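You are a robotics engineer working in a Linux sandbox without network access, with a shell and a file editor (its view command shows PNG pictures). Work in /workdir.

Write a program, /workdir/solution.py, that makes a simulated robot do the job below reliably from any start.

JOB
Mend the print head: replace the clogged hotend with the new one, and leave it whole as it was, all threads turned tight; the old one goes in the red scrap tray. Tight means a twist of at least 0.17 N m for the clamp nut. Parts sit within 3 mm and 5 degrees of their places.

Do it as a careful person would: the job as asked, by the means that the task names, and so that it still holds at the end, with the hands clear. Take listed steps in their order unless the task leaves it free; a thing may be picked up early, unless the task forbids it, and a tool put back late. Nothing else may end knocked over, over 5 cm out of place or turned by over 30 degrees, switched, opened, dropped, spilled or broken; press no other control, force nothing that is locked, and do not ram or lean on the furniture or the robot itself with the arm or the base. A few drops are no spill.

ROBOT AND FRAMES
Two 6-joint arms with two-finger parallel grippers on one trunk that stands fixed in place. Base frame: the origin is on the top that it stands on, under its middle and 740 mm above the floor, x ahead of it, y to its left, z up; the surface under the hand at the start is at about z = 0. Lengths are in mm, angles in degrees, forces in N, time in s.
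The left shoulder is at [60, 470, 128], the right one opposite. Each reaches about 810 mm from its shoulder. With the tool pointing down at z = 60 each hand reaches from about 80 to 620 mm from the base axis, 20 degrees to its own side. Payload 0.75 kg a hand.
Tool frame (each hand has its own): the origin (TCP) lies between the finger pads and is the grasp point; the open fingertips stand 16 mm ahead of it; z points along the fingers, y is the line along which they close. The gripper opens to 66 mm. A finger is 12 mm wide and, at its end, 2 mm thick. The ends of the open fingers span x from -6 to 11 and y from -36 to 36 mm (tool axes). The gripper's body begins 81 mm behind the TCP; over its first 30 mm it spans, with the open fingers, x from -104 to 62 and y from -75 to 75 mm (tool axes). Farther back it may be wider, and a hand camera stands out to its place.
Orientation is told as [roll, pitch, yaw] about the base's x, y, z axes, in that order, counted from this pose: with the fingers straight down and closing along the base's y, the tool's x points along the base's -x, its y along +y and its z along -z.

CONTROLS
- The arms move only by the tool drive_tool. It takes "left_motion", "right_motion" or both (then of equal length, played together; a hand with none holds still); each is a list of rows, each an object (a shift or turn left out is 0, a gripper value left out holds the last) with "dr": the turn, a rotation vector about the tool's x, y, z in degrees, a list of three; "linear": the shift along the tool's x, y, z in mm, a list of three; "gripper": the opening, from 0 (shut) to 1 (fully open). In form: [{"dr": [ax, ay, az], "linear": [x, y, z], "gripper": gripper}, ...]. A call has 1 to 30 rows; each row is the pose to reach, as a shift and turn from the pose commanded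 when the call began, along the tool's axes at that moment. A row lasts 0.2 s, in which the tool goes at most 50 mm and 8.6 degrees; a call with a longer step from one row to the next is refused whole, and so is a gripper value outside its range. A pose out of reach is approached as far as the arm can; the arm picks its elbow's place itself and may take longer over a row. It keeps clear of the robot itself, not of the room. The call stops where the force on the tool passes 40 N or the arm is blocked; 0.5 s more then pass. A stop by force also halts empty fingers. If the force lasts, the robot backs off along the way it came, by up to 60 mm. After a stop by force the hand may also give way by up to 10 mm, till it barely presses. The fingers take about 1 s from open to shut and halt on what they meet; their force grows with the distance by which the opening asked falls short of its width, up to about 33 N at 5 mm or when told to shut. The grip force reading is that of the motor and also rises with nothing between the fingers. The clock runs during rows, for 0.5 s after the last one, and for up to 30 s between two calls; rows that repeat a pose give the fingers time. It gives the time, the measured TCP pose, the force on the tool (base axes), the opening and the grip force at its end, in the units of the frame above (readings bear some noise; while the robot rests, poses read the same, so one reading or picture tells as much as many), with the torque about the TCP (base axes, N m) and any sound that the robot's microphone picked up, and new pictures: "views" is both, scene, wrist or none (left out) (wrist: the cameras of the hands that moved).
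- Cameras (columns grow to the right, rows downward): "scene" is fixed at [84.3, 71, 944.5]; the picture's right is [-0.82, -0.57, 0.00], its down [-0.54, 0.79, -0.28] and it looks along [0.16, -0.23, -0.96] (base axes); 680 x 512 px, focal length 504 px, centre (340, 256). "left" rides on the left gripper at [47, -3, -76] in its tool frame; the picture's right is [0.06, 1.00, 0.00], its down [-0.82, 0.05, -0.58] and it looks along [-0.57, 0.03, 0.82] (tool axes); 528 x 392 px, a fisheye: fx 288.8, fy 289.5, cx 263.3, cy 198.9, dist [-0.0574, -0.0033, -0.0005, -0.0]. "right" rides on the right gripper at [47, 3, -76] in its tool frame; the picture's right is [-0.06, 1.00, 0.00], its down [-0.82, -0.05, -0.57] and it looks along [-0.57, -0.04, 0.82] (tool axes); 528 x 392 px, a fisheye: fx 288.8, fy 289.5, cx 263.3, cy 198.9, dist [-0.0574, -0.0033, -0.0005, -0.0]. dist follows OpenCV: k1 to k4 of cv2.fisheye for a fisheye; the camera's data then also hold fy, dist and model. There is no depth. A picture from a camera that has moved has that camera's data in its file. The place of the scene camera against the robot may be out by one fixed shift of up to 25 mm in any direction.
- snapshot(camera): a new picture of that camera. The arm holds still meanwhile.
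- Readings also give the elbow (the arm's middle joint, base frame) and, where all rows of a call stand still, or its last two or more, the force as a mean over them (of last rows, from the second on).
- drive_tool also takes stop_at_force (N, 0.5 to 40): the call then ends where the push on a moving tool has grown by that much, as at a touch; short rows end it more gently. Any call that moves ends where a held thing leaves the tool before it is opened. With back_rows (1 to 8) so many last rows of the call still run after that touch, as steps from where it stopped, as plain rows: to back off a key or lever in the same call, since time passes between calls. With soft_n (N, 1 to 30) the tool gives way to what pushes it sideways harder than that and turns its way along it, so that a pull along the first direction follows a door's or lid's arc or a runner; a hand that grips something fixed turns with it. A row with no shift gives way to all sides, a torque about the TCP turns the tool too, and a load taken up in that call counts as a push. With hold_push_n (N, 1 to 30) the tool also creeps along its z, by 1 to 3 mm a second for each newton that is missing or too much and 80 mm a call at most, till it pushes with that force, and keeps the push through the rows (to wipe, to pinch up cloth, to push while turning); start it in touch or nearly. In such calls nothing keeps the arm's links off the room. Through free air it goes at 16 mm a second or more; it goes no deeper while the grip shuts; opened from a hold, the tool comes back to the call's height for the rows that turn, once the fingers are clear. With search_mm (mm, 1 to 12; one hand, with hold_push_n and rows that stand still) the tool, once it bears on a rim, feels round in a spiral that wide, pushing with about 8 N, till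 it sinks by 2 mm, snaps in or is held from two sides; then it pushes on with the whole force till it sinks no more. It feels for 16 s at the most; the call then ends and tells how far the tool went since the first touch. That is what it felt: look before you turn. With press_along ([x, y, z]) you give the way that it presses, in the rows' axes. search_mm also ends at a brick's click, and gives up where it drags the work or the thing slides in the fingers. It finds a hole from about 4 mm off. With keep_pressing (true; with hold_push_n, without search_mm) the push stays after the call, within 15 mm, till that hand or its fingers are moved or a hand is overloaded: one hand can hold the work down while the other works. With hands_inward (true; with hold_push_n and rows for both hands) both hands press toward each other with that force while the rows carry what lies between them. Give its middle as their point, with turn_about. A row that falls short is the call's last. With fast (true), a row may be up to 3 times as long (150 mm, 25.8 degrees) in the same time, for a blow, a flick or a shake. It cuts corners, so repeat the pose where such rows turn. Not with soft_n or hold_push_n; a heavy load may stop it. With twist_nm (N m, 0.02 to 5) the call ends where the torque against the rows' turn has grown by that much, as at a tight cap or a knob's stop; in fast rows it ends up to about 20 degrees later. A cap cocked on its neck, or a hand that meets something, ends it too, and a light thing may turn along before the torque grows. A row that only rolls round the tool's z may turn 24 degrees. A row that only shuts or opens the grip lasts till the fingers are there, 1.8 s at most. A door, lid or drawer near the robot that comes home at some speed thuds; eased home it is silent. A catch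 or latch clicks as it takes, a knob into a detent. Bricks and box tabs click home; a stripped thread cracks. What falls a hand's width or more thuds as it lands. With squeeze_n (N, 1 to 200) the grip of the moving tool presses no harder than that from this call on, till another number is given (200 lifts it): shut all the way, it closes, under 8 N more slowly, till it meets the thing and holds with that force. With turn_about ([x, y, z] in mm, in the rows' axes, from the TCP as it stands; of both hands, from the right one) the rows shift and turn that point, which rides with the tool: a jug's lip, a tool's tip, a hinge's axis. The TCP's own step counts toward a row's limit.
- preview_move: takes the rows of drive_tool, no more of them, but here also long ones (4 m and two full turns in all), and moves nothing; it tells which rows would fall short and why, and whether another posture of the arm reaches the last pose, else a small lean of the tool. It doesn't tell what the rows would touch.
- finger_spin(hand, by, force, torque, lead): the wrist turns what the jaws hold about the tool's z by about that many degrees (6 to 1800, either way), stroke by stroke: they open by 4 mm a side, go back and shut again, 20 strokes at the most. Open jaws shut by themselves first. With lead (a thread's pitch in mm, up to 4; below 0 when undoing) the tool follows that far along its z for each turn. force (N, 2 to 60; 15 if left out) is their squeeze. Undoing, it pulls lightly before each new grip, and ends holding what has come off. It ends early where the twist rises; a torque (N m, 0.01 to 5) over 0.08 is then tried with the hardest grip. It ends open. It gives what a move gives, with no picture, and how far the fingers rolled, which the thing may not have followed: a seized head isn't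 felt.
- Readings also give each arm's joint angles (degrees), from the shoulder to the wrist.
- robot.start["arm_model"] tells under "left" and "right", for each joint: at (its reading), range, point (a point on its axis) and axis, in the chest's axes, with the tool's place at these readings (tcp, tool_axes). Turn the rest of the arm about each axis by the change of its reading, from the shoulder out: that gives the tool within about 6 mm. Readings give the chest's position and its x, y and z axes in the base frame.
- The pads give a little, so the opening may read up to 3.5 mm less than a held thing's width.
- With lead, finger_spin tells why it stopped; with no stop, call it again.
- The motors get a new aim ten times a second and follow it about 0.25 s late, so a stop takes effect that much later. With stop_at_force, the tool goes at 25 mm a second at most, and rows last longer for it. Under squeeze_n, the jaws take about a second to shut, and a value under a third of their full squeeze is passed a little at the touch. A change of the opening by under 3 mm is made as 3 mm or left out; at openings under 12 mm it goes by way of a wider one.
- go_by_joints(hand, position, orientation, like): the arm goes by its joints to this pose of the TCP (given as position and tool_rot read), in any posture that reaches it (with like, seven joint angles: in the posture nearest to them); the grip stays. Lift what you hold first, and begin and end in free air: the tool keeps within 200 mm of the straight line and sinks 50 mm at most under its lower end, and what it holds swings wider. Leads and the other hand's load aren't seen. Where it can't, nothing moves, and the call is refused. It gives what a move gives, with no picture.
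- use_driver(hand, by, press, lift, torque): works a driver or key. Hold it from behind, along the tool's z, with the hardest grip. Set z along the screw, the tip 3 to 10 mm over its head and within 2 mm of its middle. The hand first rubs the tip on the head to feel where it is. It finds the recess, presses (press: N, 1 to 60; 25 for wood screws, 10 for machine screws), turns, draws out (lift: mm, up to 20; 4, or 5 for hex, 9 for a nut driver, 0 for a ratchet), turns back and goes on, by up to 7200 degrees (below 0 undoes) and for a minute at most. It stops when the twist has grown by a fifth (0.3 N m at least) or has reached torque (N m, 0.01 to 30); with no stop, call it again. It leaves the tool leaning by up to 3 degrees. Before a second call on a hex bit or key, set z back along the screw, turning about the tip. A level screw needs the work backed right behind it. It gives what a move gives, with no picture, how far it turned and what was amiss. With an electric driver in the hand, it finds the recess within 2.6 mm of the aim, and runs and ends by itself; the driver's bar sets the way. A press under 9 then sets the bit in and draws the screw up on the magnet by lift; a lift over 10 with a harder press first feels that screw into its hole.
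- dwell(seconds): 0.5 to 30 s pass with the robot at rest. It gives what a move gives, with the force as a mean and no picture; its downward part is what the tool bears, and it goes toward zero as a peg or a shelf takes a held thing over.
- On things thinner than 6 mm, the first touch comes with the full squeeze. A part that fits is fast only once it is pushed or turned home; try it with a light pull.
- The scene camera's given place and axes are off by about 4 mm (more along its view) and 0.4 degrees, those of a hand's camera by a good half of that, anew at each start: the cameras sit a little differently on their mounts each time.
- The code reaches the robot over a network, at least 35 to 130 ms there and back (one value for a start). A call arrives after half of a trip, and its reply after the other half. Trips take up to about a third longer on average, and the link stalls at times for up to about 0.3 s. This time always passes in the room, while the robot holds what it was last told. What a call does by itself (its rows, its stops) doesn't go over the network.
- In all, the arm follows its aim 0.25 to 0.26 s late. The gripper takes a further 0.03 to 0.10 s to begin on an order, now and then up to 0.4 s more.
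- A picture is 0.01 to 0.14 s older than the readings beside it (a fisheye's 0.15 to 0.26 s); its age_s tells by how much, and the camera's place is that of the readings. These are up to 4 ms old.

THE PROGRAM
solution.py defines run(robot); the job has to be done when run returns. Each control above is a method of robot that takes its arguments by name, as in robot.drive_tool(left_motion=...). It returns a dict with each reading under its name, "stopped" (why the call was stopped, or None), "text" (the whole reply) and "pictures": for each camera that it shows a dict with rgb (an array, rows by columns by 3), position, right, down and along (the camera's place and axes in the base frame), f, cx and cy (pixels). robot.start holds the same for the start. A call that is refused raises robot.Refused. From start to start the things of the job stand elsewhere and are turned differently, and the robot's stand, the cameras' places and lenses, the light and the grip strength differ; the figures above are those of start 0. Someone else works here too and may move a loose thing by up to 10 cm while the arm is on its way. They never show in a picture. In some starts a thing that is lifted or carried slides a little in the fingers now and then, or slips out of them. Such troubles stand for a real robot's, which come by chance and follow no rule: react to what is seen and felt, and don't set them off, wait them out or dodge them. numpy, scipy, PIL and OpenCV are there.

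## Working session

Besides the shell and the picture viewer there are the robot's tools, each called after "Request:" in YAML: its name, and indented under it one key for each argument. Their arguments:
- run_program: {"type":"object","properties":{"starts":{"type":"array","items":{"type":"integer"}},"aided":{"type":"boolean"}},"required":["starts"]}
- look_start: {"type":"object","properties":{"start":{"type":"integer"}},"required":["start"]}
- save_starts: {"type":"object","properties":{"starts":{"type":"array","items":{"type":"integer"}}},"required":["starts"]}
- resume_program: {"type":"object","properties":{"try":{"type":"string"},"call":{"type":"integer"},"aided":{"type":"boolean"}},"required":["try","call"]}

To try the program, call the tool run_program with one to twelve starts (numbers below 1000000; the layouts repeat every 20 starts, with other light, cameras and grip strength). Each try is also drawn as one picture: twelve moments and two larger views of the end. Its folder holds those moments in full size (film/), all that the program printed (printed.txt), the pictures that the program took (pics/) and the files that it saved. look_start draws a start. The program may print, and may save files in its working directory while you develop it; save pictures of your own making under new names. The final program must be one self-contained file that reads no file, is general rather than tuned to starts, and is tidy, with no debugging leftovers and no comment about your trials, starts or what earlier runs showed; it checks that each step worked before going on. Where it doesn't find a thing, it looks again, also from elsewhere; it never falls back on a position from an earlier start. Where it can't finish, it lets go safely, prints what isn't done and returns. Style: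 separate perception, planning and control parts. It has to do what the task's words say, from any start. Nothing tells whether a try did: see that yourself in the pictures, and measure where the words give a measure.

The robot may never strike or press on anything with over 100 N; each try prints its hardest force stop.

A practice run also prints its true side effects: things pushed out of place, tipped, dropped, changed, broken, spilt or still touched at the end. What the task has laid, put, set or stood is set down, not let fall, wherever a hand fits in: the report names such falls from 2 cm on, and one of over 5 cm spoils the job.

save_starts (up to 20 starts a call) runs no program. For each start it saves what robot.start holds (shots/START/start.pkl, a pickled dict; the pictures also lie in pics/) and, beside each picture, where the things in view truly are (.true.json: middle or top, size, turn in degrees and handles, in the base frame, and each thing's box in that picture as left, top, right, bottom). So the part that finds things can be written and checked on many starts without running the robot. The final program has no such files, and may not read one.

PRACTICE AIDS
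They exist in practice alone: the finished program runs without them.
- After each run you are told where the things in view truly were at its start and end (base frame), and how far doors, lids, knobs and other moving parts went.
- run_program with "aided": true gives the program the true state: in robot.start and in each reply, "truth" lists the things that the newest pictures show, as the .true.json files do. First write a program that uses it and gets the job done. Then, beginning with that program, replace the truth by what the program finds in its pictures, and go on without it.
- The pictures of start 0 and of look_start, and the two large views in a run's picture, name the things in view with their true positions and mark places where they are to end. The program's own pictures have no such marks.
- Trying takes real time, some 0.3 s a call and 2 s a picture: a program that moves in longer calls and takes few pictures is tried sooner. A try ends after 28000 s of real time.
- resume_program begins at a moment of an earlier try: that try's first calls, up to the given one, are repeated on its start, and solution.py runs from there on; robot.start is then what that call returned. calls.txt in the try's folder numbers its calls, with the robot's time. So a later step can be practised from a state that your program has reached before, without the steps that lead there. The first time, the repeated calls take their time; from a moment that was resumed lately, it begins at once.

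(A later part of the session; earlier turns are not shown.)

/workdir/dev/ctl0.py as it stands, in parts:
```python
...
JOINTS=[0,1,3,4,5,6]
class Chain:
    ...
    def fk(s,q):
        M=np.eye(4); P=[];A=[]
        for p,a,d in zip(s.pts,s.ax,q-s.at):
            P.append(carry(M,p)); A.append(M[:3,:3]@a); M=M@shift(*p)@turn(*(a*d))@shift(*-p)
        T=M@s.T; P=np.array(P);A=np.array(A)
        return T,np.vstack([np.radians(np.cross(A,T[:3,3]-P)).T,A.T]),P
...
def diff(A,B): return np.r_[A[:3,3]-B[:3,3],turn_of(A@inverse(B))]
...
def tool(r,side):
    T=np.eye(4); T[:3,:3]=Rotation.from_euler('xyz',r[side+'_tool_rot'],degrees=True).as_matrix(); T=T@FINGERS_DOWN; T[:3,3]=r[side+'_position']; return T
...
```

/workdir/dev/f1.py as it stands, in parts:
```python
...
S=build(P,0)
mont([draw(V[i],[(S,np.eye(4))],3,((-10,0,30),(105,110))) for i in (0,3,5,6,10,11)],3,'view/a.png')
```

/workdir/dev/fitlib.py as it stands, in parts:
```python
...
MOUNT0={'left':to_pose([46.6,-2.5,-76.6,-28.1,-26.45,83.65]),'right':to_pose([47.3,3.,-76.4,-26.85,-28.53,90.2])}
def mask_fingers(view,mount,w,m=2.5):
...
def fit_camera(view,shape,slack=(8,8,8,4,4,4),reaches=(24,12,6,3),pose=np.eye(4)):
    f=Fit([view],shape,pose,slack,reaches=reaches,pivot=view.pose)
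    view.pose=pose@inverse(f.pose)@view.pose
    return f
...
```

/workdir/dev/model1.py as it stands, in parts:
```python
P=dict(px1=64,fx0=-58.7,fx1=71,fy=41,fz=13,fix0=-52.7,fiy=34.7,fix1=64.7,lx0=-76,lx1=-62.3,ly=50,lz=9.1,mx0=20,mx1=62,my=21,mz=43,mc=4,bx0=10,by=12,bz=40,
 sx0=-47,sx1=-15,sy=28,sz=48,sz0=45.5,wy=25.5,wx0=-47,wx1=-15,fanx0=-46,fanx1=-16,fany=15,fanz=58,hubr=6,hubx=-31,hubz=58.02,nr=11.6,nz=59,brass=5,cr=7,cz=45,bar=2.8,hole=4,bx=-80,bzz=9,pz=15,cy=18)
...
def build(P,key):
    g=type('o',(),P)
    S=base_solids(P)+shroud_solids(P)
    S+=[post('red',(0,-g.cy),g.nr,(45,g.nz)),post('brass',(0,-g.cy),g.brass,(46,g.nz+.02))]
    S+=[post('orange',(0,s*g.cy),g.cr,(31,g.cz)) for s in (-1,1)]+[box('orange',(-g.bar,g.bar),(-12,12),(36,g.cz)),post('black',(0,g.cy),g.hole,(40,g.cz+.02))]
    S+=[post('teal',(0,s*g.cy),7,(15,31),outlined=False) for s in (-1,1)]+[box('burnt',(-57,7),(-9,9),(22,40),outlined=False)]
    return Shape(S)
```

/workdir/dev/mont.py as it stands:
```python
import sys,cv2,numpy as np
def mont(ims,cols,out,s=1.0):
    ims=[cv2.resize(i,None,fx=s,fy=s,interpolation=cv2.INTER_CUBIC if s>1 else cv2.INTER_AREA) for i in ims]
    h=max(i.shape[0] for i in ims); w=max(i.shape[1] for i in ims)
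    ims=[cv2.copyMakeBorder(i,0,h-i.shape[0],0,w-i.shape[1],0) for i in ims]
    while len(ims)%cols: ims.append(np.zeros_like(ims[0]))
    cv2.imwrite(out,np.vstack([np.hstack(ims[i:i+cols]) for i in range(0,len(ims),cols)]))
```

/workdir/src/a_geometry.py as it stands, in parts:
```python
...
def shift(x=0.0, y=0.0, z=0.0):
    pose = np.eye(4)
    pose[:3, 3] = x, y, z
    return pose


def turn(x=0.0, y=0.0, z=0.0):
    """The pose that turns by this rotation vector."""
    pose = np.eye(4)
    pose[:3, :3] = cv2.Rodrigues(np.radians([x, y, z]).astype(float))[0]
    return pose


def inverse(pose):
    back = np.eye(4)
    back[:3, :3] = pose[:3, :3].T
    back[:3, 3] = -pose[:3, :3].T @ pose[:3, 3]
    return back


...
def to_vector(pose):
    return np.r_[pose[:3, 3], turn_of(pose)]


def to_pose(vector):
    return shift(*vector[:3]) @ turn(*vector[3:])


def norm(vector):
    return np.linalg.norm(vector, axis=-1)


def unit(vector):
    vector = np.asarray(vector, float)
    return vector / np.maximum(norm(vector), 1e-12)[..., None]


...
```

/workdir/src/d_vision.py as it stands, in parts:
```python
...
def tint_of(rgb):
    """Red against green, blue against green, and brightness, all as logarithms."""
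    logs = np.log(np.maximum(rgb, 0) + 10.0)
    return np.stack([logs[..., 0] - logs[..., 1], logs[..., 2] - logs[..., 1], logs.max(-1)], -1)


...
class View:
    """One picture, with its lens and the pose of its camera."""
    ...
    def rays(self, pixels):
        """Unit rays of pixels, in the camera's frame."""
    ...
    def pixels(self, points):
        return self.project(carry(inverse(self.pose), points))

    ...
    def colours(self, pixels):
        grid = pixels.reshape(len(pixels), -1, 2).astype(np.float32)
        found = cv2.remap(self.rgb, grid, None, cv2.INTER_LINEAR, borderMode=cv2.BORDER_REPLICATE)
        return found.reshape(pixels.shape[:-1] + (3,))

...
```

Request:
run_program:
  starts: [0,2,6,7]
  aided: true

```text
start 0: the program ran to its end; ended at 100 s after 67 calls; force stops 0; side effects: none; picture: runs/004_start0/film.png
truly, at the start (base frame, mm): new hotend middle [177.0, 72.0, 11.0], turned -19.0 degrees; hotend clamp middle [290.0, -55.0, 38.0], turned -90.0 degrees; clamp nut middle [290.0, -73.0, 52.0], turned -90.0 degrees; fan shroud middle [259.0, -55.0, 37.0], turned -90.0 degrees; clogged hotend middle [265.0, -55.0, 31.0], turned -90.0 degrees; red scrap tray top [280.0, -245.0, 13.0], turned -90.0 degrees; print head carriage middle [297.0, -55.0, 30.0], turned -90.0 degrees; repair kit board middle [320.0, -55.0, 8.0], turned -90.0 degrees; red scrap tray middle [280.0, -245.0, 20.0], turned -90.0 degrees; print head leaflet middle [564.0, -241.0, 133.0], turned -95.0 degrees
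truly, at the end (base frame, mm): new hotend middle [177.0, 72.0, 11.0], turned -19.0 degrees; hotend clamp middle [290.0, -55.0, 38.0], turned -90.0 degrees; clamp nut middle [290.0, -73.0, 52.0], turned -90.0 degrees; fan shroud middle [259.0, -55.0, 37.0], turned -90.0 degrees; clogged hotend middle [265.0, -55.0, 31.0], turned -90.0 degrees; red scrap tray top [280.0, -245.0, 13.0], turned -90.0 degrees; print head carriage middle [297.0, -55.0, 30.0], turned -90.0 degrees; repair kit board middle [320.0, -55.0, 8.0], turned -90.0 degrees; red scrap tray middle [280.0, -245.0, 20.0], turned -90.0 degrees; yellow towel middle [375.0, 439.0, 25.0], its own corners [[405.0, 539.0, 8.0], [305.0, 458.0, 1.0], [349.0, 318.0, 3.0], [424.0, 486.0, 15.0]], 20% lying open; print head leaflet middle [564.0, -241.0, 133.0], turned -95.0 degrees
(0, 0, 0, 1) t 20.0 p [274.2 -95.5 108.1] err [ -0.8 -30.5  13.1] dq [-1.83 -4.97  4.94 -0.19  1.09 -1.78] f [1.5 2.4 0.3] w 65.7
(0, 0, 0, 1) t 22.1 p [270.3 -98.2 114.8] err [ -4.7 -33.2  19.8] dq [-1.57 -6.39  5.59 -0.14  1.42 -1.54] f [-2.  -3.2 -1.6] w 65.7
(0, 0, 0, 1) t 24.3 p [272.9 -97.  114.8] err [ -2.1 -32.   19.8] dq [-1.82 -6.25  5.39 -0.11  1.02 -1.89] f [-1.7 -2.3 -0.4] w 65.7
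(0, 0, 0, 1) t 26.5 p [271.9 -96.5 106.5] err [ -3.1 -31.5  11.5] dq [-1.62 -5.11  5.47 -0.2   0.93 -1.47] f [-1.  -0.5 -2.1] w 65.7
(3, 0.6, 10, 1) t 30.6 p [272.2 -95.7 109.4] err [ -2.8 -30.7  14.4] dq [-1.59 -5.35  5.22 -0.22  1.06 -1.63] f [ 0.9  0.3 -0.9] w 65.7
(3, 0.6, 10, 1) t 34.7 p [271.9 -95.8 114. ] err [ -3.1 -30.8  19. ] dq [-1.63 -6.02  5.24 -0.07  1.09 -1.61] f [-0.4 -0.7 -0.3] w 65.7
(3, 0.6, 10, 1) t 38.9 p [271.9 -95.3 111.9] err [ -3.1 -30.3  16.9] dq [-1.59 -5.7   5.2  -0.09  1.03 -1.66] f [-0.5  0.  -0.1] w 65.7
(3, 0.6, 10, 1) t 43.0 p [271.8 -96.5 108.8] err [ -3.2 -31.5  13.8] dq [-1.64 -5.44  5.47 -0.13  0.95 -1.61] f [ 0.1 -0.8 -1.2] w 65.7
(2, 0.5, 8, 2) t 48.4 p [272.4 -94.8 110.6] err [ -2.6 -29.8  15.6] dq [-1.58 -5.45  5.11 -0.15  0.95 -1.64] f [ 2.1  2.6 -0.5] w 65.7
(2, 0.5, 8, 2) t 53.6 p [272.3 -95.9 113.8] err [ -2.7 -30.9  18.8] dq [-1.56 -5.86  5.05 -0.32  1.33 -1.58] f [ 0.9 -0.2 -0.4] w 65.7
(2, 0.5, 8, 2) t 58.9 p [272.  -96.5 111.8] err [ -3.  -31.5  16.8] dq [-1.63 -5.76  5.32 -0.2   1.15 -1.58] f [0.6 0.3 0. ] w 65.7
(2, 0.5, 8, 2) t 64.1 p [271.6 -96.2 110.3] err [ -3.4 -31.2  15.3] dq [-1.61 -5.64  5.44 -0.11  0.95 -1.48] f [ 0.5  0.7 -0.3] w 65.7
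(2.2, 0.8, 14, 1) t 69.0 p [271.6 -96.8 109.2] err [ -3.4 -31.8  14.2] dq [-1.64 -5.53  5.51 -0.13  1.   -1.6 ] f [ 0.2 -0.7 -1.4] w 65.7
(2.2, 0.8, 14, 1) t 73.8 p [272.7 -96.3 114.6] err [ -2.3 -31.3  19.6] dq [-1.72 -6.09  5.21 -0.16  1.14 -1.68] f [0.  0.6 0.3] w 65.7
(2.2, 0.8, 14, 1) t 78.6 p [273.1 -95.2 113.4] err [ -1.9 -30.2  18.4] dq [-1.62 -5.8   5.04 -0.3   1.05 -1.64] f [-0.1 -0.2 -1.2] w 65.7
(2.2, 0.8, 14, 1) t 83.4 p [272.9 -96.4 108.9] err [ -2.1 -31.4  13.9] dq [-1.69 -5.4   5.39 -0.31  0.89 -1.5 ] f [-0.4  0.6 -2.1] w 65.7

start 2: the program ran to its end; ended at 97 s after 67 calls; force stops 0; side effects: none; picture: runs/004_start2/film.png
truly, at the start (base frame, mm): new hotend middle [266.0, 31.0, 20.0], turned 84.0 degrees; hotend clamp middle [290.0, -55.0, 38.0], turned -90.0 degrees; clamp nut middle [290.0, -73.0, 52.0], turned -90.0 degrees; fan shroud middle [259.0, -55.0, 37.0], turned -90.0 degrees; clogged hotend middle [265.0, -55.0, 31.0], turned -90.0 degrees; red scrap tray top [280.0, -245.0, 13.0], turned -90.0 degrees; print head carriage middle [297.0, -55.0, 30.0], turned -90.0 degrees; repair kit board middle [320.0, -55.0, 8.0], turned -90.0 degrees; red scrap tray middle [280.0, -245.0, 20.0], turned -90.0 degrees; print head leaflet middle [594.0, -223.0, 133.0], turned -83.0 degrees
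truly, at the end (base frame, mm): new hotend middle [266.0, 31.0, 20.0], turned 84.0 degrees; hotend clamp middle [290.0, -55.0, 38.0], turned -90.0 degrees; clamp nut middle [290.0, -73.0, 52.0], turned -90.0 degrees; fan shroud middle [259.0, -55.0, 37.0], turned -90.0 degrees; clogged hotend middle [265.0, -55.0, 31.0], turned -90.0 degrees; red scrap tray top [280.0, -245.0, 13.0], turned -90.0 degrees; print head carriage middle [297.0, -55.0, 30.0], turned -90.0 degrees; repair kit board middle [320.0, -55.0, 8.0], turned -90.0 degrees; red scrap tray middle [280.0, -245.0, 20.0], turned -90.0 degrees; yellow towel middle [375.0, 439.0, 25.0], its own corners [[405.0, 539.0, 8.0], [305.0, 458.0, 1.0], [349.0, 318.0, 3.0], [424.0, 486.0, 15.0]], 20% lying open; print head leaflet middle [594.0, -223.0, 133.0], turned -83.0 degrees
(0, 0, 0, 1) t 19.4 p [279.4 -92.8  99. ] err [  4.4 -27.8   4. ] dq [-2.02 -3.42  4.52 -0.68  0.16 -1.71] f [ 1.6  3.8 -0.3] w 66.0
(0, 0, 0, 1) t 21.4 p [275.4 -93.8 105.1] err [  0.4 -28.8  10.1] dq [-1.65 -4.74  5.2  -0.61  0.12 -1.57] f [-1.6 -3.1 -0.2] w 66.0
(0, 0, 0, 1) t 23.3 p [277.1 -92.4 104.9] err [  2.1 -27.4   9.9] dq [-1.75 -4.58  5.   -0.63 -0.21 -1.66] f [-2.  -2.2 -0.9] w 66.0
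(0, 0, 0, 1) t 25.3 p [277.4 -90.1  94.2] err [  2.4 -25.1  -0.8] dq [-1.6  -2.89  4.69 -0.67 -0.54 -1.38] f [ 0.1 -0.2 -2.1] w 66.0
(3, 0.6, 10, 1) t 29.3 p [278.6 -89.9  98.1] err [  3.6 -24.9   3.1] dq [-1.81 -3.08  4.16 -0.47  0.05 -1.57] f [2.3 3.5 0.2] w 66.0
(3, 0.6, 10, 1) t 33.3 p [277.7 -90.7 100.4] err [  2.7 -25.7   5.4] dq [-1.8  -3.62  4.51 -0.4  -0.07 -1.67] f [ 0.1  0.1 -0.4] w 66.0
(3, 0.6, 10, 1) t 37.3 p [277.7 -92.2  97.9] err [  2.7 -27.2   2.9] dq [-1.9  -3.55  4.91 -0.43 -0.32 -1.76] f [1.3 1.7 0.2] w 66.0
(3, 0.6, 10, 1) t 41.3 p [278.1 -93.   97.6] err [  3.1 -28.    2.6] dq [-2.02 -3.53  4.95 -0.4  -0.24 -1.79] f [ 0.6  0.6 -0.5] w 66.0
(2, 0.5, 8, 2) t 46.5 p [279.2 -92.2 100.4] err [  4.2 -27.2   5.4] dq [-1.95 -3.66  4.57 -0.7  -0.03 -1.74] f [ 0.6  0.3 -1.2] w 66.0
(2, 0.5, 8, 2) t 51.6 p [278.7 -91.6 102.6] err [  3.7 -26.6   7.6] dq [-1.92 -3.91  4.5  -0.53  0.04 -1.66] f [0.6 0.5 0.6] w 66.0
(2, 0.5, 8, 2) t 56.8 p [278.4 -93.3 100.3] err [  3.4 -28.3   5.3] dq [-1.97 -3.87  4.9  -0.61 -0.09 -1.69] f [-1.  -1.1 -1.5] w 66.0
(2, 0.5, 8, 2) t 61.9 p [278.3 -91.5 100.3] err [  3.3 -26.5   5.3] dq [-1.84 -3.74  4.71 -0.58 -0.25 -1.56] f [-0.1 -0.3  0.1] w 66.0
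(2.2, 0.8, 14, 1) t 66.7 p [277.5 -92.   97.4] err [  2.5 -27.    2.4] dq [-1.86 -3.51  4.95 -0.43 -0.4  -1.72] f [2.3 3.1 0.3] w 66.0
(2.2, 0.8, 14, 1) t 71.4 p [278.4 -92.1 103.1] err [  3.4 -27.1   8.1] dq [-1.84 -4.11  4.69 -0.71 -0.05 -1.62] f [-0.1 -0.4 -0.4] w 66.0
(2.2, 0.8, 14, 1) t 76.2 p [276.3 -91.6 101.7] err [  1.3 -26.6   6.7] dq [-1.59 -3.98  4.77 -0.63  0.01 -1.4 ] f [-1.4 -1.1  0.3] w 66.0
(2.2, 0.8, 14, 1) t 80.9 p [278.6 -91.  100.7] err [  3.6 -26.    5.7] dq [-1.93 -3.6   4.41 -0.4   0.01 -1.7 ] f [1.1 1.3 0.1] w 66.0

start 6: the program ran to its end; ended at 97 s after 67 calls; force stops 0; side effects: none; picture: runs/004_start6/film.png
truly, at the start (base frame, mm): new hotend middle [130.0, 21.0, 20.0], turned -100.0 degrees; hotend clamp middle [190.0, -55.0, 38.0], turned -90.0 degrees; clamp nut middle [190.0, -73.0, 52.0], turned -90.0 degrees; fan shroud middle [159.0, -55.0, 37.0], turned -90.0 degrees; clogged hotend middle [165.0, -55.0, 31.0], turned -90.0 degrees; red scrap tray top [180.0, -245.0, 13.0], turned -90.0 degrees; print head carriage middle [197.0, -55.0, 30.0], turned -90.0 degrees; repair kit board middle [220.0, -55.0, 8.0], turned -90.0 degrees; print head leaflet middle [480.0, -173.0, 133.0], turned -81.0 degrees; red scrap tray middle [180.0, -245.0, 20.0], turned -90.0 degrees
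truly, at the end (base frame, mm): new hotend middle [131.0, 24.0, 20.0], turned -100.0 degrees; hotend clamp middle [190.0, -55.0, 38.0], turned -90.0 degrees; clamp nut middle [190.0, -73.0, 52.0], turned -90.0 degrees; fan shroud middle [159.0, -55.0, 37.0], turned -90.0 degrees; clogged hotend middle [165.0, -55.0, 31.0], turned -90.0 degrees; red scrap tray top [180.0, -245.0, 13.0], turned -90.0 degrees; print head carriage middle [197.0, -55.0, 30.0], turned -90.0 degrees; repair kit board middle [220.0, -55.0, 8.0], turned -90.0 degrees; red scrap tray middle [180.0, -245.0, 20.0], turned -90.0 degrees; yellow towel middle [275.0, 439.0, 25.0], its own corners [[305.0, 539.0, 8.0], [205.0, 458.0, 1.0], [249.0, 318.0, 3.0], [324.0, 486.0, 15.0]], 20% lying open; print head leaflet middle [480.0, -173.0, 133.0], turned -81.0 degrees
(0, 0, 0, 1) t 20.1 p [178.9 -64.8  86.4] err [ 3.9  0.2 -8.6] dq [-0.19  1.73 -0.85 -0.69  0.6  -0.25] f [2.1 3.8 0.3] w 66.0
(0, 0, 0, 1) t 22.0 p [175.3 -69.2  92. ] err [ 0.3 -4.2 -3. ] dq [ 0.14 -0.1   0.78 -0.75 -0.04  0.31] f [-0.4 -3.  -0.2] w 66.0
(0, 0, 0, 1) t 24.0 p [176.6 -70.3  89.1] err [ 1.6 -5.3 -5.9] dq [-0.07 -0.02  1.25 -0.76 -0.6  -0.08] f [ 0.1 -3.2 -1.7] w 66.0
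(0, 0, 0, 1) t 26.0 p [176.5 -66.2  84.7] err [  1.5  -1.2 -10.3] dq [ 0.06  1.07  0.51 -0.68 -0.82  0.33] f [ 0.5  3.3 -0.9] w 66.0
(3, 0.6, 10, 1) t 29.9 p [176.2 -67.4  86.5] err [ 1.2 -2.4 -8.5] dq [ 0.22  1.04  0.2  -1.05  0.05  0.42] f [ 0.5 -0.5 -0.4] w 66.0
(3, 0.6, 10, 1) t 33.9 p [175.9 -66.7  93.2] err [ 0.9 -1.7 -1.8] dq [ 0.19  0.19  0.09 -0.82  0.23  0.18] f [-1.1  0.6 -0.2] w 66.0
(3, 0.6, 10, 1) t 37.9 p [175.7 -66.   91.7] err [ 0.7 -1.  -3.3] dq [ 0.24  0.4   0.08 -0.82  0.03  0.33] f [0.3 0.8 0.1] w 66.0
(3, 0.6, 10, 1) t 41.8 p [176.5 -67.3  86.6] err [ 1.5 -2.3 -8.4] dq [ 0.17  1.    0.23 -1.02 -0.04  0.46] f [ 0.8  4.  -0.3] w 66.0
(2, 0.5, 8, 2) t 47.0 p [176.1 -67.5  87.6] err [ 1.1 -2.5 -7.4] dq [ 0.12  0.85  0.26 -0.79  0.04  0.11] f [ 0.7 -0.4 -0.1] w 66.0
(2, 0.5, 8, 2) t 52.1 p [176.8 -66.8  90.5] err [ 1.8 -1.8 -4.5] dq [ 0.09  0.52  0.14 -0.87  0.04  0.51] f [-0.3 -0.8 -0.1] w 66.0
(2, 0.5, 8, 2) t 57.2 p [176.5 -66.6  89.9] err [ 1.5 -1.6 -5.1] dq [ 0.04  0.62  0.13 -0.68  0.01  0.09] f [-0.1 -0.1 -0.1] w 66.0
(2, 0.5, 8, 2) t 62.4 p [175.9 -66.7  88.5] err [ 0.9 -1.7 -6.5] dq [ 0.25  0.81  0.12 -0.96  0.06  0.41] f [0.3 0.4 0. ] w 66.0
(2.2, 0.8, 14, 1) t 67.0 p [177.  -68.2  85.7] err [ 2.  -3.2 -9.3] dq [ 0.04  1.01  0.41 -0.96 -0.11  0.21] f [ 0.6  0.1 -0.3] w 66.0
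(2.2, 0.8, 14, 1) t 71.8 p [176.5 -66.6  93.1] err [ 1.5 -1.6 -1.9] dq [ 0.11  0.24  0.03 -0.82  0.24  0.3 ] f [ 1.8  0.  -0.9] w 66.0
(2.2, 0.8, 14, 1) t 76.5 p [175.9 -67.7  91.6] err [ 0.9 -2.7 -3.4] dq [ 0.14  0.33  0.22 -0.8   0.29  0.33] f [ 0.3 -0.4  0.1] w 66.0
(2.2, 0.8, 14, 1) t 81.2 p [176.2 -68.3  85.6] err [ 1.2 -3.3 -9.4] dq [ 0.17  1.09  0.32 -1.01  0.09  0.26] f [-0.3  1.8 -0.9] w 66.0

start 7: the program ran to its end; ended at 101 s after 67 calls; force stops 0; side effects: none; picture: runs/004_start7/film.png
truly, at the start (base frame, mm): new hotend middle [224.0, -18.0, 20.0], turned -56.0 degrees; hotend clamp middle [240.0, -105.0, 38.0], turned -90.0 degrees; clamp nut middle [240.0, -123.0, 52.0], turned -90.0 degrees; fan shroud middle [209.0, -105.0, 37.0], turned -90.0 degrees; clogged hotend middle [215.0, -105.0, 31.0], turned -90.0 degrees; red scrap tray top [230.0, -295.0, 13.0], turned -90.0 degrees; yellow towel middle [325.0, 389.0, 25.0], its own corners [[355.0, 489.0, 8.0], [255.0, 408.0, 1.0], [299.0, 268.0, 3.0], [374.0, 436.0, 15.0]], 20% lying open; red scrap tray middle [230.0, -295.0, 20.0], turned -90.0 degrees; print head leaflet middle [544.0, -219.0, 133.0], turned -87.0 degrees; print head carriage middle [247.0, -105.0, 30.0], turned -90.0 degrees; repair kit board middle [270.0, -105.0, 8.0], turned -90.0 degrees
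truly, at the end (base frame, mm): new hotend middle [224.0, -19.0, 20.0], turned -56.0 degrees; hotend clamp middle [240.0, -105.0, 38.0], turned -90.0 degrees; clamp nut middle [240.0, -123.0, 52.0], turned -90.0 degrees; fan shroud middle [209.0, -105.0, 37.0], turned -90.0 degrees; clogged hotend middle [215.0, -105.0, 31.0], turned -90.0 degrees; red scrap tray top [230.0, -295.0, 13.0], turned -90.0 degrees; print head carriage middle [247.0, -105.0, 30.0], turned -90.0 degrees; repair kit board middle [270.0, -105.0, 8.0], turned -90.0 degrees; red scrap tray middle [230.0, -295.0, 20.0], turned -90.0 degrees; yellow towel middle [325.0, 389.0, 25.0], its own corners [[355.0, 489.0, 8.0], [255.0, 408.0, 1.0], [299.0, 268.0, 3.0], [374.0, 436.0, 15.0]], 20% lying open; print head leaflet middle [544.0, -219.0, 133.0], turned -87.0 degrees
(0, 0, 0, 1) t 21.1 p [ 228.2 -115.5   90. ] err [ 3.2 -0.5 -5. ] dq [-0.23  1.21 -0.68 -0.46  0.6  -0.26] f [ 2.2  2.9 -0.6] w 65.6
(0, 0, 0, 1) t 23.2 p [ 225.1 -118.6   94.7] err [ 0.1 -3.6 -0.3] dq [-0.04 -0.18  0.32 -0.42  0.45  0.12] f [-0.9 -2.3  0.9] w 65.6
(0, 0, 0, 1) t 25.3 p [ 225.8 -117.3   94.8] err [ 0.8 -2.3 -0.2] dq [-0.02 -0.15  0.25 -0.48  0.13 -0.04] f [-1.2 -1.5 -0.7] w 65.6
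(0, 0, 0, 1) t 27.4 p [ 226.8 -117.4   86.8] err [ 1.8 -2.4 -8.2] dq [-0.18  1.2   0.01 -0.45  0.14  0.01] f [ 0.1  1.8 -2.1] w 65.6
(3, 0.6, 10, 1) t 31.5 p [ 225.6 -117.6   88.5] err [ 0.6 -2.6 -6.5] dq [ 0.01  0.93  0.06 -0.54  0.33  0.23] f [ 0.2 -0.7 -1.7] w 65.6
(3, 0.6, 10, 1) t 35.6 p [ 227.  -116.3   93.6] err [ 2.  -1.3 -1.4] dq [-0.1   0.24 -0.05 -0.53  0.13 -0.09] f [-0.2 -0.7  0.5] w 65.6
(3, 0.6, 10, 1) t 39.7 p [ 226.5 -116.    93.8] err [ 1.5 -1.  -1.2] dq [-0.06  0.26 -0.12 -0.43  0.23  0.01] f [ 0.5 -0.1 -0.8] w 65.6
(3, 0.6, 10, 1) t 43.9 p [ 225.1 -116.9   87.7] err [ 0.1 -1.9 -7.3] dq [ 0.1   1.    0.1  -0.49  0.11  0.2 ] f [ 0.5 -0.4 -1.7] w 65.6
(2, 0.5, 8, 2) t 49.1 p [ 226.  -117.1   89.9] err [ 1.  -2.1 -5.1] dq [-0.12  0.78 -0.04 -0.31  0.34  0.1 ] f [ 0.   1.  -1.7] w 65.6
(2, 0.5, 8, 2) t 54.4 p [ 224.6 -117.4   91.4] err [-0.4 -2.4 -3.6] dq [ 0.16  0.53  0.02 -0.53  0.55  0.57] f [ 0.2 -0.4 -0.9] w 65.6
(2, 0.5, 8, 2) t 59.6 p [ 225.9 -116.5   91.6] err [ 0.9 -1.5 -3.4] dq [ 0.03  0.55 -0.07 -0.51  0.29  0.03] f [ 0.9  1.7 -0.4] w 65.6
(2, 0.5, 8, 2) t 64.8 p [ 225.6 -116.2   89.8] err [ 0.6 -1.2 -5.2] dq [ 0.06  0.79 -0.04 -0.46  0.15  0.14] f [-0.6  0.6 -1.2] w 65.6
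(2.2, 0.8, 14, 1) t 69.6 p [ 225.4 -116.8   90. ] err [ 0.4 -1.8 -5. ] dq [ 0.1   0.65  0.13 -0.55  0.09  0.32] f [ 0.9  2.6 -0.5] w 65.6
(2.2, 0.8, 14, 1) t 74.4 p [ 224.6 -116.4   91.9] err [-0.4 -1.4 -3.1] dq [ 0.19  0.4   0.09 -0.46  0.2   0.27] f [1.1 0.1 0.3] w 65.6
(2.2, 0.8, 14, 1) t 79.2 p [ 224.6 -117.2   91.6] err [-0.4 -2.2 -3.4] dq [ 0.16  0.35  0.22 -0.5   0.21  0.45] f [ 0.4  1.6 -0.4] w 65.6
(2.2, 0.8, 14, 1) t 84.1 p [ 225.8 -117.    89.6] err [ 0.8 -2.  -5.4] dq [ 0.01  0.76  0.06 -0.5   0.19  0.3 ] f [-0.1  1.  -1.4] w 65.6
```

```bash
cd /workdir && cat >> dev/model1.py <<'EOF'
P.update(px1=62.41, fx0=-58.99, fx1=70.52, fy=40.42, fz=15.2, lx0=-76, lx1=-62, ly=50, mx0=20, mx1=62, my=21, mz=39.2, mc=3.90, bx0=11, by=12, bz=39.3, sx0=-47, sx1=-15, sy=28, sz=48, sz0=46, wy=26, fanz=58, hubr=5.85, nr=11.57, nz=59, brass=4.80, cz=45, bar=2.55, hole=3.29, bx=-79.70, bzz=9.5, cy=18,pz=15.6)
EOF
cat > dev/f2.py <<'EOF'
exec(open('/workdir/dev/fitlib.py').read()); exec(open('/workdir/dev/model1.py').read()); exec(open('/workdir/dev/ctl0.py').read())
S=build(P,0); out={}
for st in (0,2,6,7):
    L=pickle.load(open(f'runs/004_start{st}/log.pkl','rb')); ch=Chain(L[0],'right')
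    hx,hy,_=[o for o in L[0]['truth'] if o['name']=='hotend clamp'][0]['centre']
    im=L[0]['pictures']['right']['rgb'].reshape(-1,3).astype(float); t=tint_of(im); k=(im.max(1)>50)&(norm(t[:,:2])<.3); g=np.median(im[k]/im[k,1:2],0); print(st,'cast',g)
    corr=None; out[st]=[]
    for r in L:
        if r['tag'] not in('rep','yaw'): continue
        v=View(r['pictures']['right'],1/g); mask_fingers(v,MOUNT0['right'],66)
        if corr is None:
            best=None
            for a in (-4,0,4):
                for b in (-4,0,4):
                    v.pose=shift(-hx,-hy,0)@v.told@turn(a,b,0); f=fit_camera(v,S)
                    if best is None or f.score>best[0]: best=(f.score,v.pose)
            v.pose=best[1]
        else: v.pose=corr@v.told
        f=fit_camera(v,S); corr=v.pose@inverse(v.told)
        T=tool(r,'right'); true=shift(hx,hy,0)@v.pose@inverse(MOUNT0['right']); q=np.array(r['right_joint angles'])[JOINTS]
        X,J,_=ch.fk(q); e=diff(true,T)
        if st in (0,6): print(r['tag'],'%.2f'%f.score,e,'dq',np.linalg.solve(J,e),'fk',diff(X,T)[:3])
        out[st].append((r['tag'],v.pose,T,q))
pickle.dump(out,open('dev/poses004.pkl','wb'))
EOF
python3 dev/f2.py
```

```text
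0 cast [1.01 1.   0.96]
rep 0.46 [-2.64  9.21 -0.02  1.46 -2.05  3.65] dq [ 1.42 -0.24  0.34 -1.14 -2.38 -1.9 ] fk [-0.06  0.29  0.36]
rep 0.44 [-2.91  8.96 -0.14  1.45 -2.11  3.68] dq [ 1.47 -0.3   0.46 -1.19 -2.46 -1.87] fk [-0.36  0.13 -0.07]
rep 0.45 [-2.9   8.97  0.09  1.44 -2.07  3.66] dq [ 1.44 -0.3   0.42 -1.14 -2.4  -1.89] fk [-0.68 -0.07 -0.57]
rep 0.47 [-2.94  9.04 -0.41  1.5  -1.99  3.68] dq [ 1.42 -0.27  0.46 -1.08 -2.48 -1.93] fk [-0.02  0.35 -0.27]
rep 0.44 [-3.14  9.19 -0.32  1.51 -2.12  3.6 ] dq [ 1.49 -0.32  0.52 -1.19 -2.57 -1.75] fk [-0.38  0.28 -0.42]
rep 0.46 [-2.83  9.06 -0.01  1.47 -2.09  3.63] dq [ 1.44 -0.29  0.43 -1.15 -2.46 -1.86] fk [ 0.13 -0.08 -0.27]
rep 0.45 [-2.7   8.76 -0.16  1.55 -2.04  3.67] dq [ 1.37 -0.34  0.53 -1.09 -2.54 -1.98] fk [-0.2  -0.49 -0.42]
rep 0.45 [-2.53  9.25 -0.25  1.64 -2.08  3.63] dq [ 1.39 -0.32  0.5  -1.08 -2.64 -1.92] fk [-0.1   0.03 -0.06]
yaw 0.44 [-2.11  7.13 -0.04  1.16 -1.9   3.71] dq [ 1.24 -0.3   0.44 -1.17 -2.09 -2.13] fk [-0.02 -0.01 -0.42]
yaw 0.45 [-2.28  8.28 -0.23  1.29 -2.06  3.61] dq [ 1.36 -0.25  0.39 -1.24 -2.29 -1.89] fk [ 0.18 -0.14 -0.42]
yaw 0.47 [-4.11  8.97 -0.    1.52 -1.87  3.66] dq [ 1.5  -0.39  0.56 -0.96 -2.42 -1.88] fk [ 0.07 -0.34 -0.41]
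yaw 0.47 [-4.98  7.41  0.47  1.48 -1.71  3.54] dq [ 1.44 -0.67  0.9  -0.83 -2.36 -1.85] fk [ 0.19 -0.79 -0.31]
yaw 0.46 [-4.78  6.65  0.11  1.6  -1.54  3.48] dq [ 1.26 -0.76  1.11 -0.6  -2.5  -2.03] fk [ 0.32 -0.28 -0.33]
yaw 0.38 [-3.55  6.21 -0.46  1.42 -1.23  3.71] dq [ 1.01 -0.49  0.81 -0.43 -2.16 -2.57] fk [ 0.5  -0.25 -0.33]
2 cast [1.12 1.   0.88]
6 cast [1.04 1.   0.95]
rep 0.42 [ 4.58 -3.79 -1.28 -1.6  -1.23  1.83] dq [ 0.05  0.4  -0.31 -1.77  1.1  -1.14] fk [-0.35 -0.64 -0.18]
rep 0.43 [ 4.77 -3.87 -1.34 -1.67 -1.11  1.77] dq [-0.04  0.46 -0.39 -1.64  1.23 -1.23] fk [-0.14 -0.1  -0.1 ]
rep 0.43 [ 4.55 -3.8  -1.85 -1.45 -1.21  1.78] dq [ 0.01  0.35 -0.12 -1.69  0.82 -1.15] fk [-0.36 -0.51 -0.13]
rep 0.44 [ 4.67 -3.82 -1.52 -1.55 -1.26  1.8 ] dq [ 0.03  0.38 -0.24 -1.77  0.99 -1.11] fk [ 0.14 -0.49 -0.4 ]
rep 0.44 [ 4.54 -3.8  -1.36 -1.52 -1.16  1.81] dq [ 0.01  0.36 -0.24 -1.67  1.   -1.2 ] fk [-0.36 -0.41 -0.2 ]
rep 0.42 [ 4.85 -3.94 -1.6  -1.66 -1.25  1.76] dq [ 0.01  0.44 -0.31 -1.77  1.11 -1.13] fk [ 0.23 -0.38  0.16]
rep 0.43 [ 4.65 -3.77 -1.48 -1.61 -1.22  1.7 ] dq [ 0.03  0.42 -0.31 -1.73  1.1  -1.07] fk [-0.22 -0.66  0.19]
rep 0.43 [ 4.74 -3.88 -1.52 -1.5  -1.16  1.83] dq [-0.02  0.36 -0.2  -1.66  0.95 -1.26] fk [ 0.1  -0.49 -0.07]
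yaw 0.40 [ 5.29 -4.94 -1.17 -2.4  -0.93  1.83] dq [-0.12  0.76 -0.86 -1.69  2.14 -1.35] fk [ 0.18 -0.5   0.11]
yaw 0.45 [ 5.03 -4.32 -1.14 -2.18 -1.21  1.72] dq [ 0.03  0.67 -0.74 -1.9   1.83 -1.  ] fk [-0.28 -0.48  0.19]
yaw 0.45 [ 3.95 -3.7  -1.62 -1.26 -0.86  1.74] dq [-0.08  0.27 -0.05 -1.29  0.74 -1.35] fk [-0.24 -0.68  0.2 ]
yaw 0.41 [ 3.09 -4.25 -1.05 -1.68 -0.68  1.81] dq [-0.02  0.37 -0.31 -1.22  1.35 -1.39] fk [-0.05 -0.61  0.21]
yaw 0.42 [ 3.35 -5.15 -1.31 -1.48 -0.3   1.61] dq [-0.28  0.2   0.   -0.78  1.11 -1.62] fk [-0.09 -0.65  0.31]
yaw 0.41 [ 4.02 -5.58 -1.51 -2.06 -0.06  1.87] dq [-0.42  0.55 -0.49 -0.71  1.87 -2.06] fk [-0.04 -0.55  0.31]
7 cast [1.01 1.   0.96]
```

```bash
cd /workdir && cat > dev/f3.py <<'EOF'
exec(open('/workdir/dev/fitlib.py').read()); exec(open('/workdir/dev/ctl0.py').read())
poses=pickle.load(open('dev/poses004.pkl','rb'))
M={}; V=[]
for st in poses:
    L=pickle.load(open(f'runs/004_start{st}/log.pkl','rb'))
    M0=inverse(tool(L[0],'right'))@View(L[0]['pictures']['right']).told
    D=poses[st][6:]
    C0=D[0][1]@inverse(M0)
    def res(x):
        m=to_pose(x[:6])@M0; o=[x[:3]/2.,x[3:6]/.2]
        for _,cam,T,q in D:
            e=diff(cam@inverse(m),C0@to_pose(x[6:])@inverse(D[0][2])@T); o+=[e[:3]/.2,e[3:]/.12]
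        return np.concatenate(o)
    r=least_squares(res,np.zeros(12)); M[st]=to_pose(r.x[:6])@M0
    print(st,r.x[:6],to_vector(M[st]),np.sqrt(np.mean(r.fun**2)))
    for r in L:
        if r['tag']=='grip' and r['side']=='right':
            v=View(r['pictures']['right']); v.pose=M[st]; v.w=r['right_gripper_width']; v.st=st; V.append(v)
pickle.dump(M,open('dev/mounts004.pkl','wb'))
# silhouettes back-projected onto the pad planes
import matplotlib; matplotlib.use('Agg'); import matplotlib.pyplot as plt
fig,ax=plt.subplots(1,4,figsize=(19,8))
for v in V:
    g=cv2.resize(cv2.GaussianBlur(v.rgb.mean(2),(0,0),.7),None,fx=4,fy=4,interpolation=cv2.INTER_CUBIC)
    thr=(cv2.dilate(g,np.ones((17,17)))+cv2.erode(g,np.ones((17,17))))/2
    c=cv2.Canny(g.clip(0,255).astype(np.uint8),10,18); ys,xs=np.nonzero(c&(cv2.erode(g,np.ones((17,17)))<32)); p=np.c_[xs+.5,ys+.5]/4-.5
    d=v.rays(p)@v.pose[:3,:3].T
    for sg in (-1,1):
        t=(sg*v.w/2-v.pose[1,3])/d[:,1]; X=(v.pose[:3,3]+d*t[:,None])[t>0]
        a=ax[list(poses).index(v.st)]; a.plot(X[:,0],X[:,2],',',color={(-1,66):'r',(1,66):'b',(-1,44):'orange',(1,44):'c',(-1,22):'m',(1,22):'g'}[sg,round(v.w/22)*22]); a.set_xlim(-30,30); a.set_ylim(-70,25); a.set_aspect(1); a.grid(True)
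plt.tight_layout(); plt.savefig('view/a.png')
EOF
python3 dev/f3.py
```

```text
0 [-0.48  0.69  0.26 -0.08 -0.3  -0.01] [ 47.17   4.44 -75.83 -27.1  -28.71  90.28] 1.0253109316700675
2 [-2.93  2.2  -0.01 -0.1   0.06  0.02] [ 44.38   6.13 -76.2  -26.93 -28.39  90.24] 1.1578958666455297
6 [-0.56  0.12 -0.47 -0.2  -0.48 -0.  ] [ 47.54   3.64 -76.55 -27.38 -28.75  90.14] 0.8692111037672328
7 [-1.02 -0.95 -0.36 -0.13 -0.13  0.  ] [ 46.55   2.86 -76.82 -27.03 -28.45  90.2 ] 0.8187673351943862Traceback (most recent call last):
  File "/workdir/dev/f3.py", line 21, in <module>
    import matplotlib; matplotlib.use('Agg'); import matplotlib.pyplot as plt
    ^^^^^^^^^^^^^^^^^
ModuleNotFoundError: No module named 'matplotlib'
```

```bash
cd /workdir && python3 - <<'EOF'
s=open('dev/f3.py').read()
s=s[:s.index('# silhouettes')]+'''
FP=dict(x0=-4.,x1=5.5,zt=13.5,zt1=13.5,t=.8,xa=17,xb=19.5,yb=18,xd=-19,xm=-12,g=0.,xn=13,yn=10)
def finger(P,sg):
    g=type('o',(),P)
    tip=[(g.x1,g.g,g.zt1),(g.x1,g.t,g.zt1),(g.x0,g.t,g.zt),(g.x0,g.g,g.zt)]; mid=[((g.x1+g.xa)/2,g.g,-13),(g.xn,g.yn,-13),(g.xm+6,4,-13),(g.xm,g.g,-13)]; up=[(g.xa,g.g,-40),(g.xb,g.yb,-40),(g.xd+8,5,-40),(g.xd,g.g,-40)]
    return [np.array(x)*[1,sg,1] for x in (tip,mid,up)]
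def lines(P,w):
    pts=[];tan=[];lab=[]
    for sg in (-1,1):
        tip,mid,up=finger(P,sg)
        for k,(a,b) in enumerate(((up[1],mid[1]),(mid[1],tip[1]),(tip[0],tip[3]),(tip[3],mid[3]),(mid[3],up[3]))):
            t=np.linspace(.12,.88,12)[:,None]; pts.append(a+(b-a)*t+[0,sg*w/2,0]); tan.append(np.tile(unit(b-a)*sg,(12,1))); lab+=[k+(sg>0)*5]*12
    return np.vstack(pts),np.vstack(tan),np.array(lab)
def measure(v,pts,tan,reach):
    p=v.pixels(pts); al=unit(v.pixels(pts+.1*tan)-p); ac=al@np.array([[0,1.],[-1,0]])
    st=np.arange(-reach-2,reach+2.01,.25)
    prof=v.colours(p[:,None,None]+st[:,None,None]*ac[:,None,None]+np.array([-1,0,1.])[:,None]*al[:,None,None]).mean((2,3))
    sl=gaussian_filter1d(prof,2.4,axis=1,order=1)*SIGN; k=sl[:,8:-8].argmax(1)+8; i=np.arange(len(k))
    l,m,r=sl[i,k-1],sl[i,k],sl[i,k+1]; off=st[k]+.25*np.clip((r-l)/(4*m-2*l-2*r+1e-6),-1,1)
    return p+ac*off[:,None],ac,np.clip(m/2,0,1)
SIGN=-1
names=list(FP); sts=list(M); x=np.r_[list(FP.values()),np.zeros(24)]
for reach in (9,6,3,2):
    obs=[]
    for v in V:
        i=sts.index(v.st); v.pose=to_pose(x[len(names)+6*i:][:6])@M[v.st]; pts,tan,lab=lines(dict(zip(names,x)),v.w); obs.append(measure(v,pts,tan,reach))
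    def res(x):
        P=dict(zip(names,x)); o=[]
        for v,(p,ac,w) in zip(V,obs):
            i=sts.index(v.st); v.pose=to_pose(x[len(names)+6*i:][:6])@M[v.st]
            o.append(((v.pixels(lines(P,v.w)[0])-p)*ac).sum(1)*w/.3)
        return np.concatenate(o+[x[len(names):]/np.tile([.2,.2,1.5,.15,.15,.25],4),(x[:len(names)]-list(FP.values()))/3])
    r=least_squares(res,x,loss='soft_l1'); x=r.x
print(dict(zip(names,x.round(2).tolist()))); print(x[len(names):].reshape(4,6))
R=r.fun[:len(V)*120].reshape(len(V),10,12)*.3; print(np.median(R,2)); print(np.median(R,0))
'''
open('dev/f3.py','w').write(s)
EOF
python3 dev/f3.py
```

```text
0 [-0.48  0.69  0.26 -0.08 -0.3  -0.01] [ 47.17   4.44 -75.83 -27.1  -28.71  90.28] 1.0253109316700675
2 [-2.93  2.2  -0.01 -0.1   0.06  0.02] [ 44.38   6.13 -76.2  -26.93 -28.39  90.24] 1.1578958666455297
6 [-0.56  0.12 -0.47 -0.2  -0.48 -0.  ] [ 47.54   3.64 -76.55 -27.38 -28.75  90.14] 0.8692111037672328
7 [-1.02 -0.95 -0.36 -0.13 -0.13  0.  ] [ 46.55   2.86 -76.82 -27.03 -28.45  90.2 ] 0.8187673351943862
{'x0': -2.19, 'x1': 4.48, 'zt': 18.26, 'zt1': 17.89, 't': 5.11, 'xa': 17.0, 'xb': 18.32, 'yb': 26.16, 'xd': -21.33, 'xm': -6.48, 'g': -0.32, 'xn': 18.77, 'yn': 3.98}
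[[-0.13 -1.06  0.67 -0.11  0.05 -1.23]
 [-0.6  -0.69  4.6   2.03  0.1   1.08]
 [ 1.33 -1.32 -1.98 -2.79 -0.06 -3.54]
 [ 0.09 -0.07  1.55  0.14 -0.05 -0.08]]
[[ 0.    0.02  0.04  0.25 -0.23  0.05 -0.01  0.25 -0.22 -0.01]
 [ 0.07  0.06  0.02  0.31  0.    0.   -0.09  0.22 -0.09  0.04]
 [ 0.11  0.01  0.01 -0.16  0.09  0.    0.02  0.29  0.    0.03]
 [-0.18  0.03  0.    0.1   0.24 -0.04  0.2  -0.13 -0.01  0.14]
 [ 0.05  0.06 -0.14  0.23  0.   -0.02  0.02 -0.06  0.   -0.05]
 [-0.   -0.   -0.15 -0.11 -0.13 -0.02 -0.01 -0.03  0.22  0.11]
 [ 0.    0.03 -0.02  0.06  0.    0.03  0.   -0.27  0.05  0.  ]
 [ 0.02  0.13 -0.08  0.09  0.01  0.11  0.   -0.03 -0.02 -0.01]
 [ 0.    0.1  -0.02 -0.08  0.11  0.01  0.02  0.09 -0.05  0.06]
 [ 0.    0.   -0.02 -0.11  0.04 -0.   -0.01 -0.09  0.02  0.01]
 [ 0.    0.02 -0.13  0.09  0.13  0.02  0.01 -0.02  0.05  0.03]
 [ 0.07  0.    0.02 -0.29  0.    0.    0.    0.05 -0.04  0.01]]
[[ 0.    0.14  0.02  0.    0.   -0.04 -0.01  0.07  0.17  0.04  0.2  -0.  ]
 [ 0.01  0.    0.08  0.01  0.    0.04  0.02  0.04  0.01  0.11  0.05 -0.  ]
 [-0.01 -0.01 -0.01 -0.01 -0.03 -0.02 -0.03 -0.04 -0.06 -0.04 -0.01 -0.01]
 [-0.03 -0.   -0.03  0.03  0.03  0.04  0.    0.1  -0.17 -0.04  0.05  0.02]
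 [-0.04  0.14  0.04  0.06  0.    0.    0.   -0.05  0.    0.4  -0.09 -0.42]
 [ 0.    0.   -0.02  0.    0.07  0.01 -0.03  0.    0.    0.02  0.01  0.12]
 [ 0.06  0.    0.    0.04  0.    0.04  0.   -0.06 -0.01 -0.01  0.    0.01]
 [ 0.    0.   -0.03  0.02  0.02  0.07  0.05 -0.01  0.01  0.   -0.02  0.03]
 [-0.    0.   -0.05 -0.02 -0.04 -0.02 -0.15 -0.04  0.    0.03 -0.03  0.  ]
 [ 0.03 -0.01  0.03  0.03  0.08  0.06  0.04  0.03  0.01 -0.01 -0.04  0.04]]
```

```bash
cd /workdir && sed -i 's/^SIGN=-1/SIGN=1/; s/print(np.median(R,2)); print(np.median(R,0))/print(np.abs(np.median(R,2)).max(0)); print(np.median(R,0)[:5]); print(np.mean([o[2] for o in obs]))/' dev/f3.py && python3 dev/f3.py | tail -n +5
```

```text
{'x0': -2.2, 'x1': 8.17, 'zt': 31.64, 'zt1': 31.86, 't': 1.18, 'xa': 17.0, 'xb': 24.99, 'yb': 25.29, 'xd': -24.59, 'xm': -7.64, 'g': 0.44, 'xn': 17.53, 'yn': 20.03}
[[-0.1  -0.24 13.09 -0.06 -0.03 -0.16]
 [ 0.13 -0.24 13.98 -0.43 -0.12 -0.28]
 [-0.05 -0.21 13.91 -0.24  0.05 -0.03]
 [-0.01 -0.14 17.12 -0.16  0.09  0.11]]
[0.29 0.21 0.85 1.79 0.35 0.45 0.22 1.2  1.84 0.12]
[[ 0.06  0.06  0.02 -0.03 -0.04 -1.15 -0.04  0.16 -0.1  -0.11 -0.16 -0.12]
 [-0.06 -0.07 -0.02  0.02 -0.03  0.08  0.11  0.15  0.1   0.12  0.14  0.19]
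 [-0.09 -0.19 -0.16 -0.16 -0.15 -0.07 -0.04 -0.05 -0.13 -0.   -0.08 -0.23]
 [-0.01 -0.01  0.15  0.15  0.21  0.13  0.1   0.31  0.21  0.19  0.22  0.37]
 [-0.23 -0.21 -0.09  0.05 -0.35 -0.37  0.06 -0.27 -0.22 -0.1   0.03 -0.01]]
0.7876426
```

```bash
cd /workdir && python3 - <<'EOF'
s=open('dev/f3.py').read()
a=s.index('FP=dict'); b=s.index('def measure')
s=s[:a]+'''FP=dict(x0=-2.2,x1=8.1,zt=16,t=1.1,xb=19.5,yb=20,xe=-4,xf=-6,xg=-9,xh=-14,g=0.4,g2=.4)
def lines(P,w):
    g=type('o',(),P); pts=[];tan=[];lab=[]
    gg=lambda z:g.g+(g.g2-g.g)*(16-z)/56
    far=[(g.x0,g.g,g.zt),(g.xe,gg(2),2),(g.xf,gg(-12),-12),(g.xg,gg(-26),-26),(g.xh,gg(-40),-40)]
    for sg in (-1,1):
        for k,(a,b) in enumerate([((g.xb,g.yb,-38),(g.x1,g.t,16)),((g.x1,g.g,16),far[0])]+list(zip(far,far[1:]))):
            a=np.array(a)*[1,sg,1]; b=np.array(b)*[1,sg,1]
            t=np.linspace(.12,.88,12)[:,None]; pts.append(a+(b-a)*t+[0,sg*w/2,0]); tan.append(np.tile(unit(b-a)*sg,(12,1))); lab+=[k+(sg>0)*5]*12
    return np.vstack(pts),np.vstack(tan),np.array(lab)
'''+s[b:].replace('*120]','*144]').replace('10,12)','12,12)').replace('[:5]','[:6]')
open('dev/f3.py','w').write(s)
EOF
python3 dev/f3.py | tail -n +5; python3 -c "
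import pickle
for st in (0,2,6,7):
    L=pickle.load(open(f'/workdir/runs/004_start{st}/log.pkl','rb')); print([r[r['side']+'_gripper_width'] for r in L if r['tag']=='grip'])"
```

```text
{'x0': -1.16, 'x1': 8.55, 'zt': 15.98, 't': 2.28, 'xb': 19.53, 'yb': 25.83, 'xe': -6.21, 'xf': -11.25, 'xg': -16.26, 'xh': -21.35, 'g': -0.08, 'g2': 5.61}
[[-0.04 -0.22 -0.85  0.08 -0.03 -0.14]
 [ 0.06 -0.05  0.4   0.09 -0.02 -0.02]
 [-0.02 -0.11 -0.    0.05  0.01  0.12]
 [ 0.04 -0.07  3.15  0.11  0.03  0.24]]
[0.27 0.34 0.2  0.2  0.21 0.19 0.21 0.3  0.26 0.25 0.19 0.19]
[[ 0.16 -0.04 -0.03  0.02  0.01  0.04  0.09 -0.01  0.11  0.17  0.13  0.11]
 [-0.04 -0.09 -0.09 -0.02 -0.03 -0.03 -0.11 -0.11 -0.01  0.11  0.06 -0.07]
 [ 0.08  0.02 -0.04 -0.    0.05  0.04  0.02  0.11 -0.01  0.01 -0.    0.01]
 [-0.    0.06  0.02 -0.01  0.03 -0.01 -0.02  0.05 -0.04  0.05  0.03  0.01]
 [ 0.03  0.05  0.03  0.08  0.04  0.01 -0.04  0.04  0.03 -0.01  0.02  0.02]
 [ 0.03  0.05  0.07  0.09  0.02  0.06  0.04  0.02  0.04 -0.03  0.03  0.05]]
0.99782944
[43.9, 22.1, 66.0, 43.9, 22.1, 65.7]
[43.9, 22.1, 66.0, 43.9, 22.1, 66.0]
[44.0, 22.0, 65.5, 44.0, 22.0, 66.0]
[44.0, 21.9, 65.6, 44.0, 21.9, 65.6]
```

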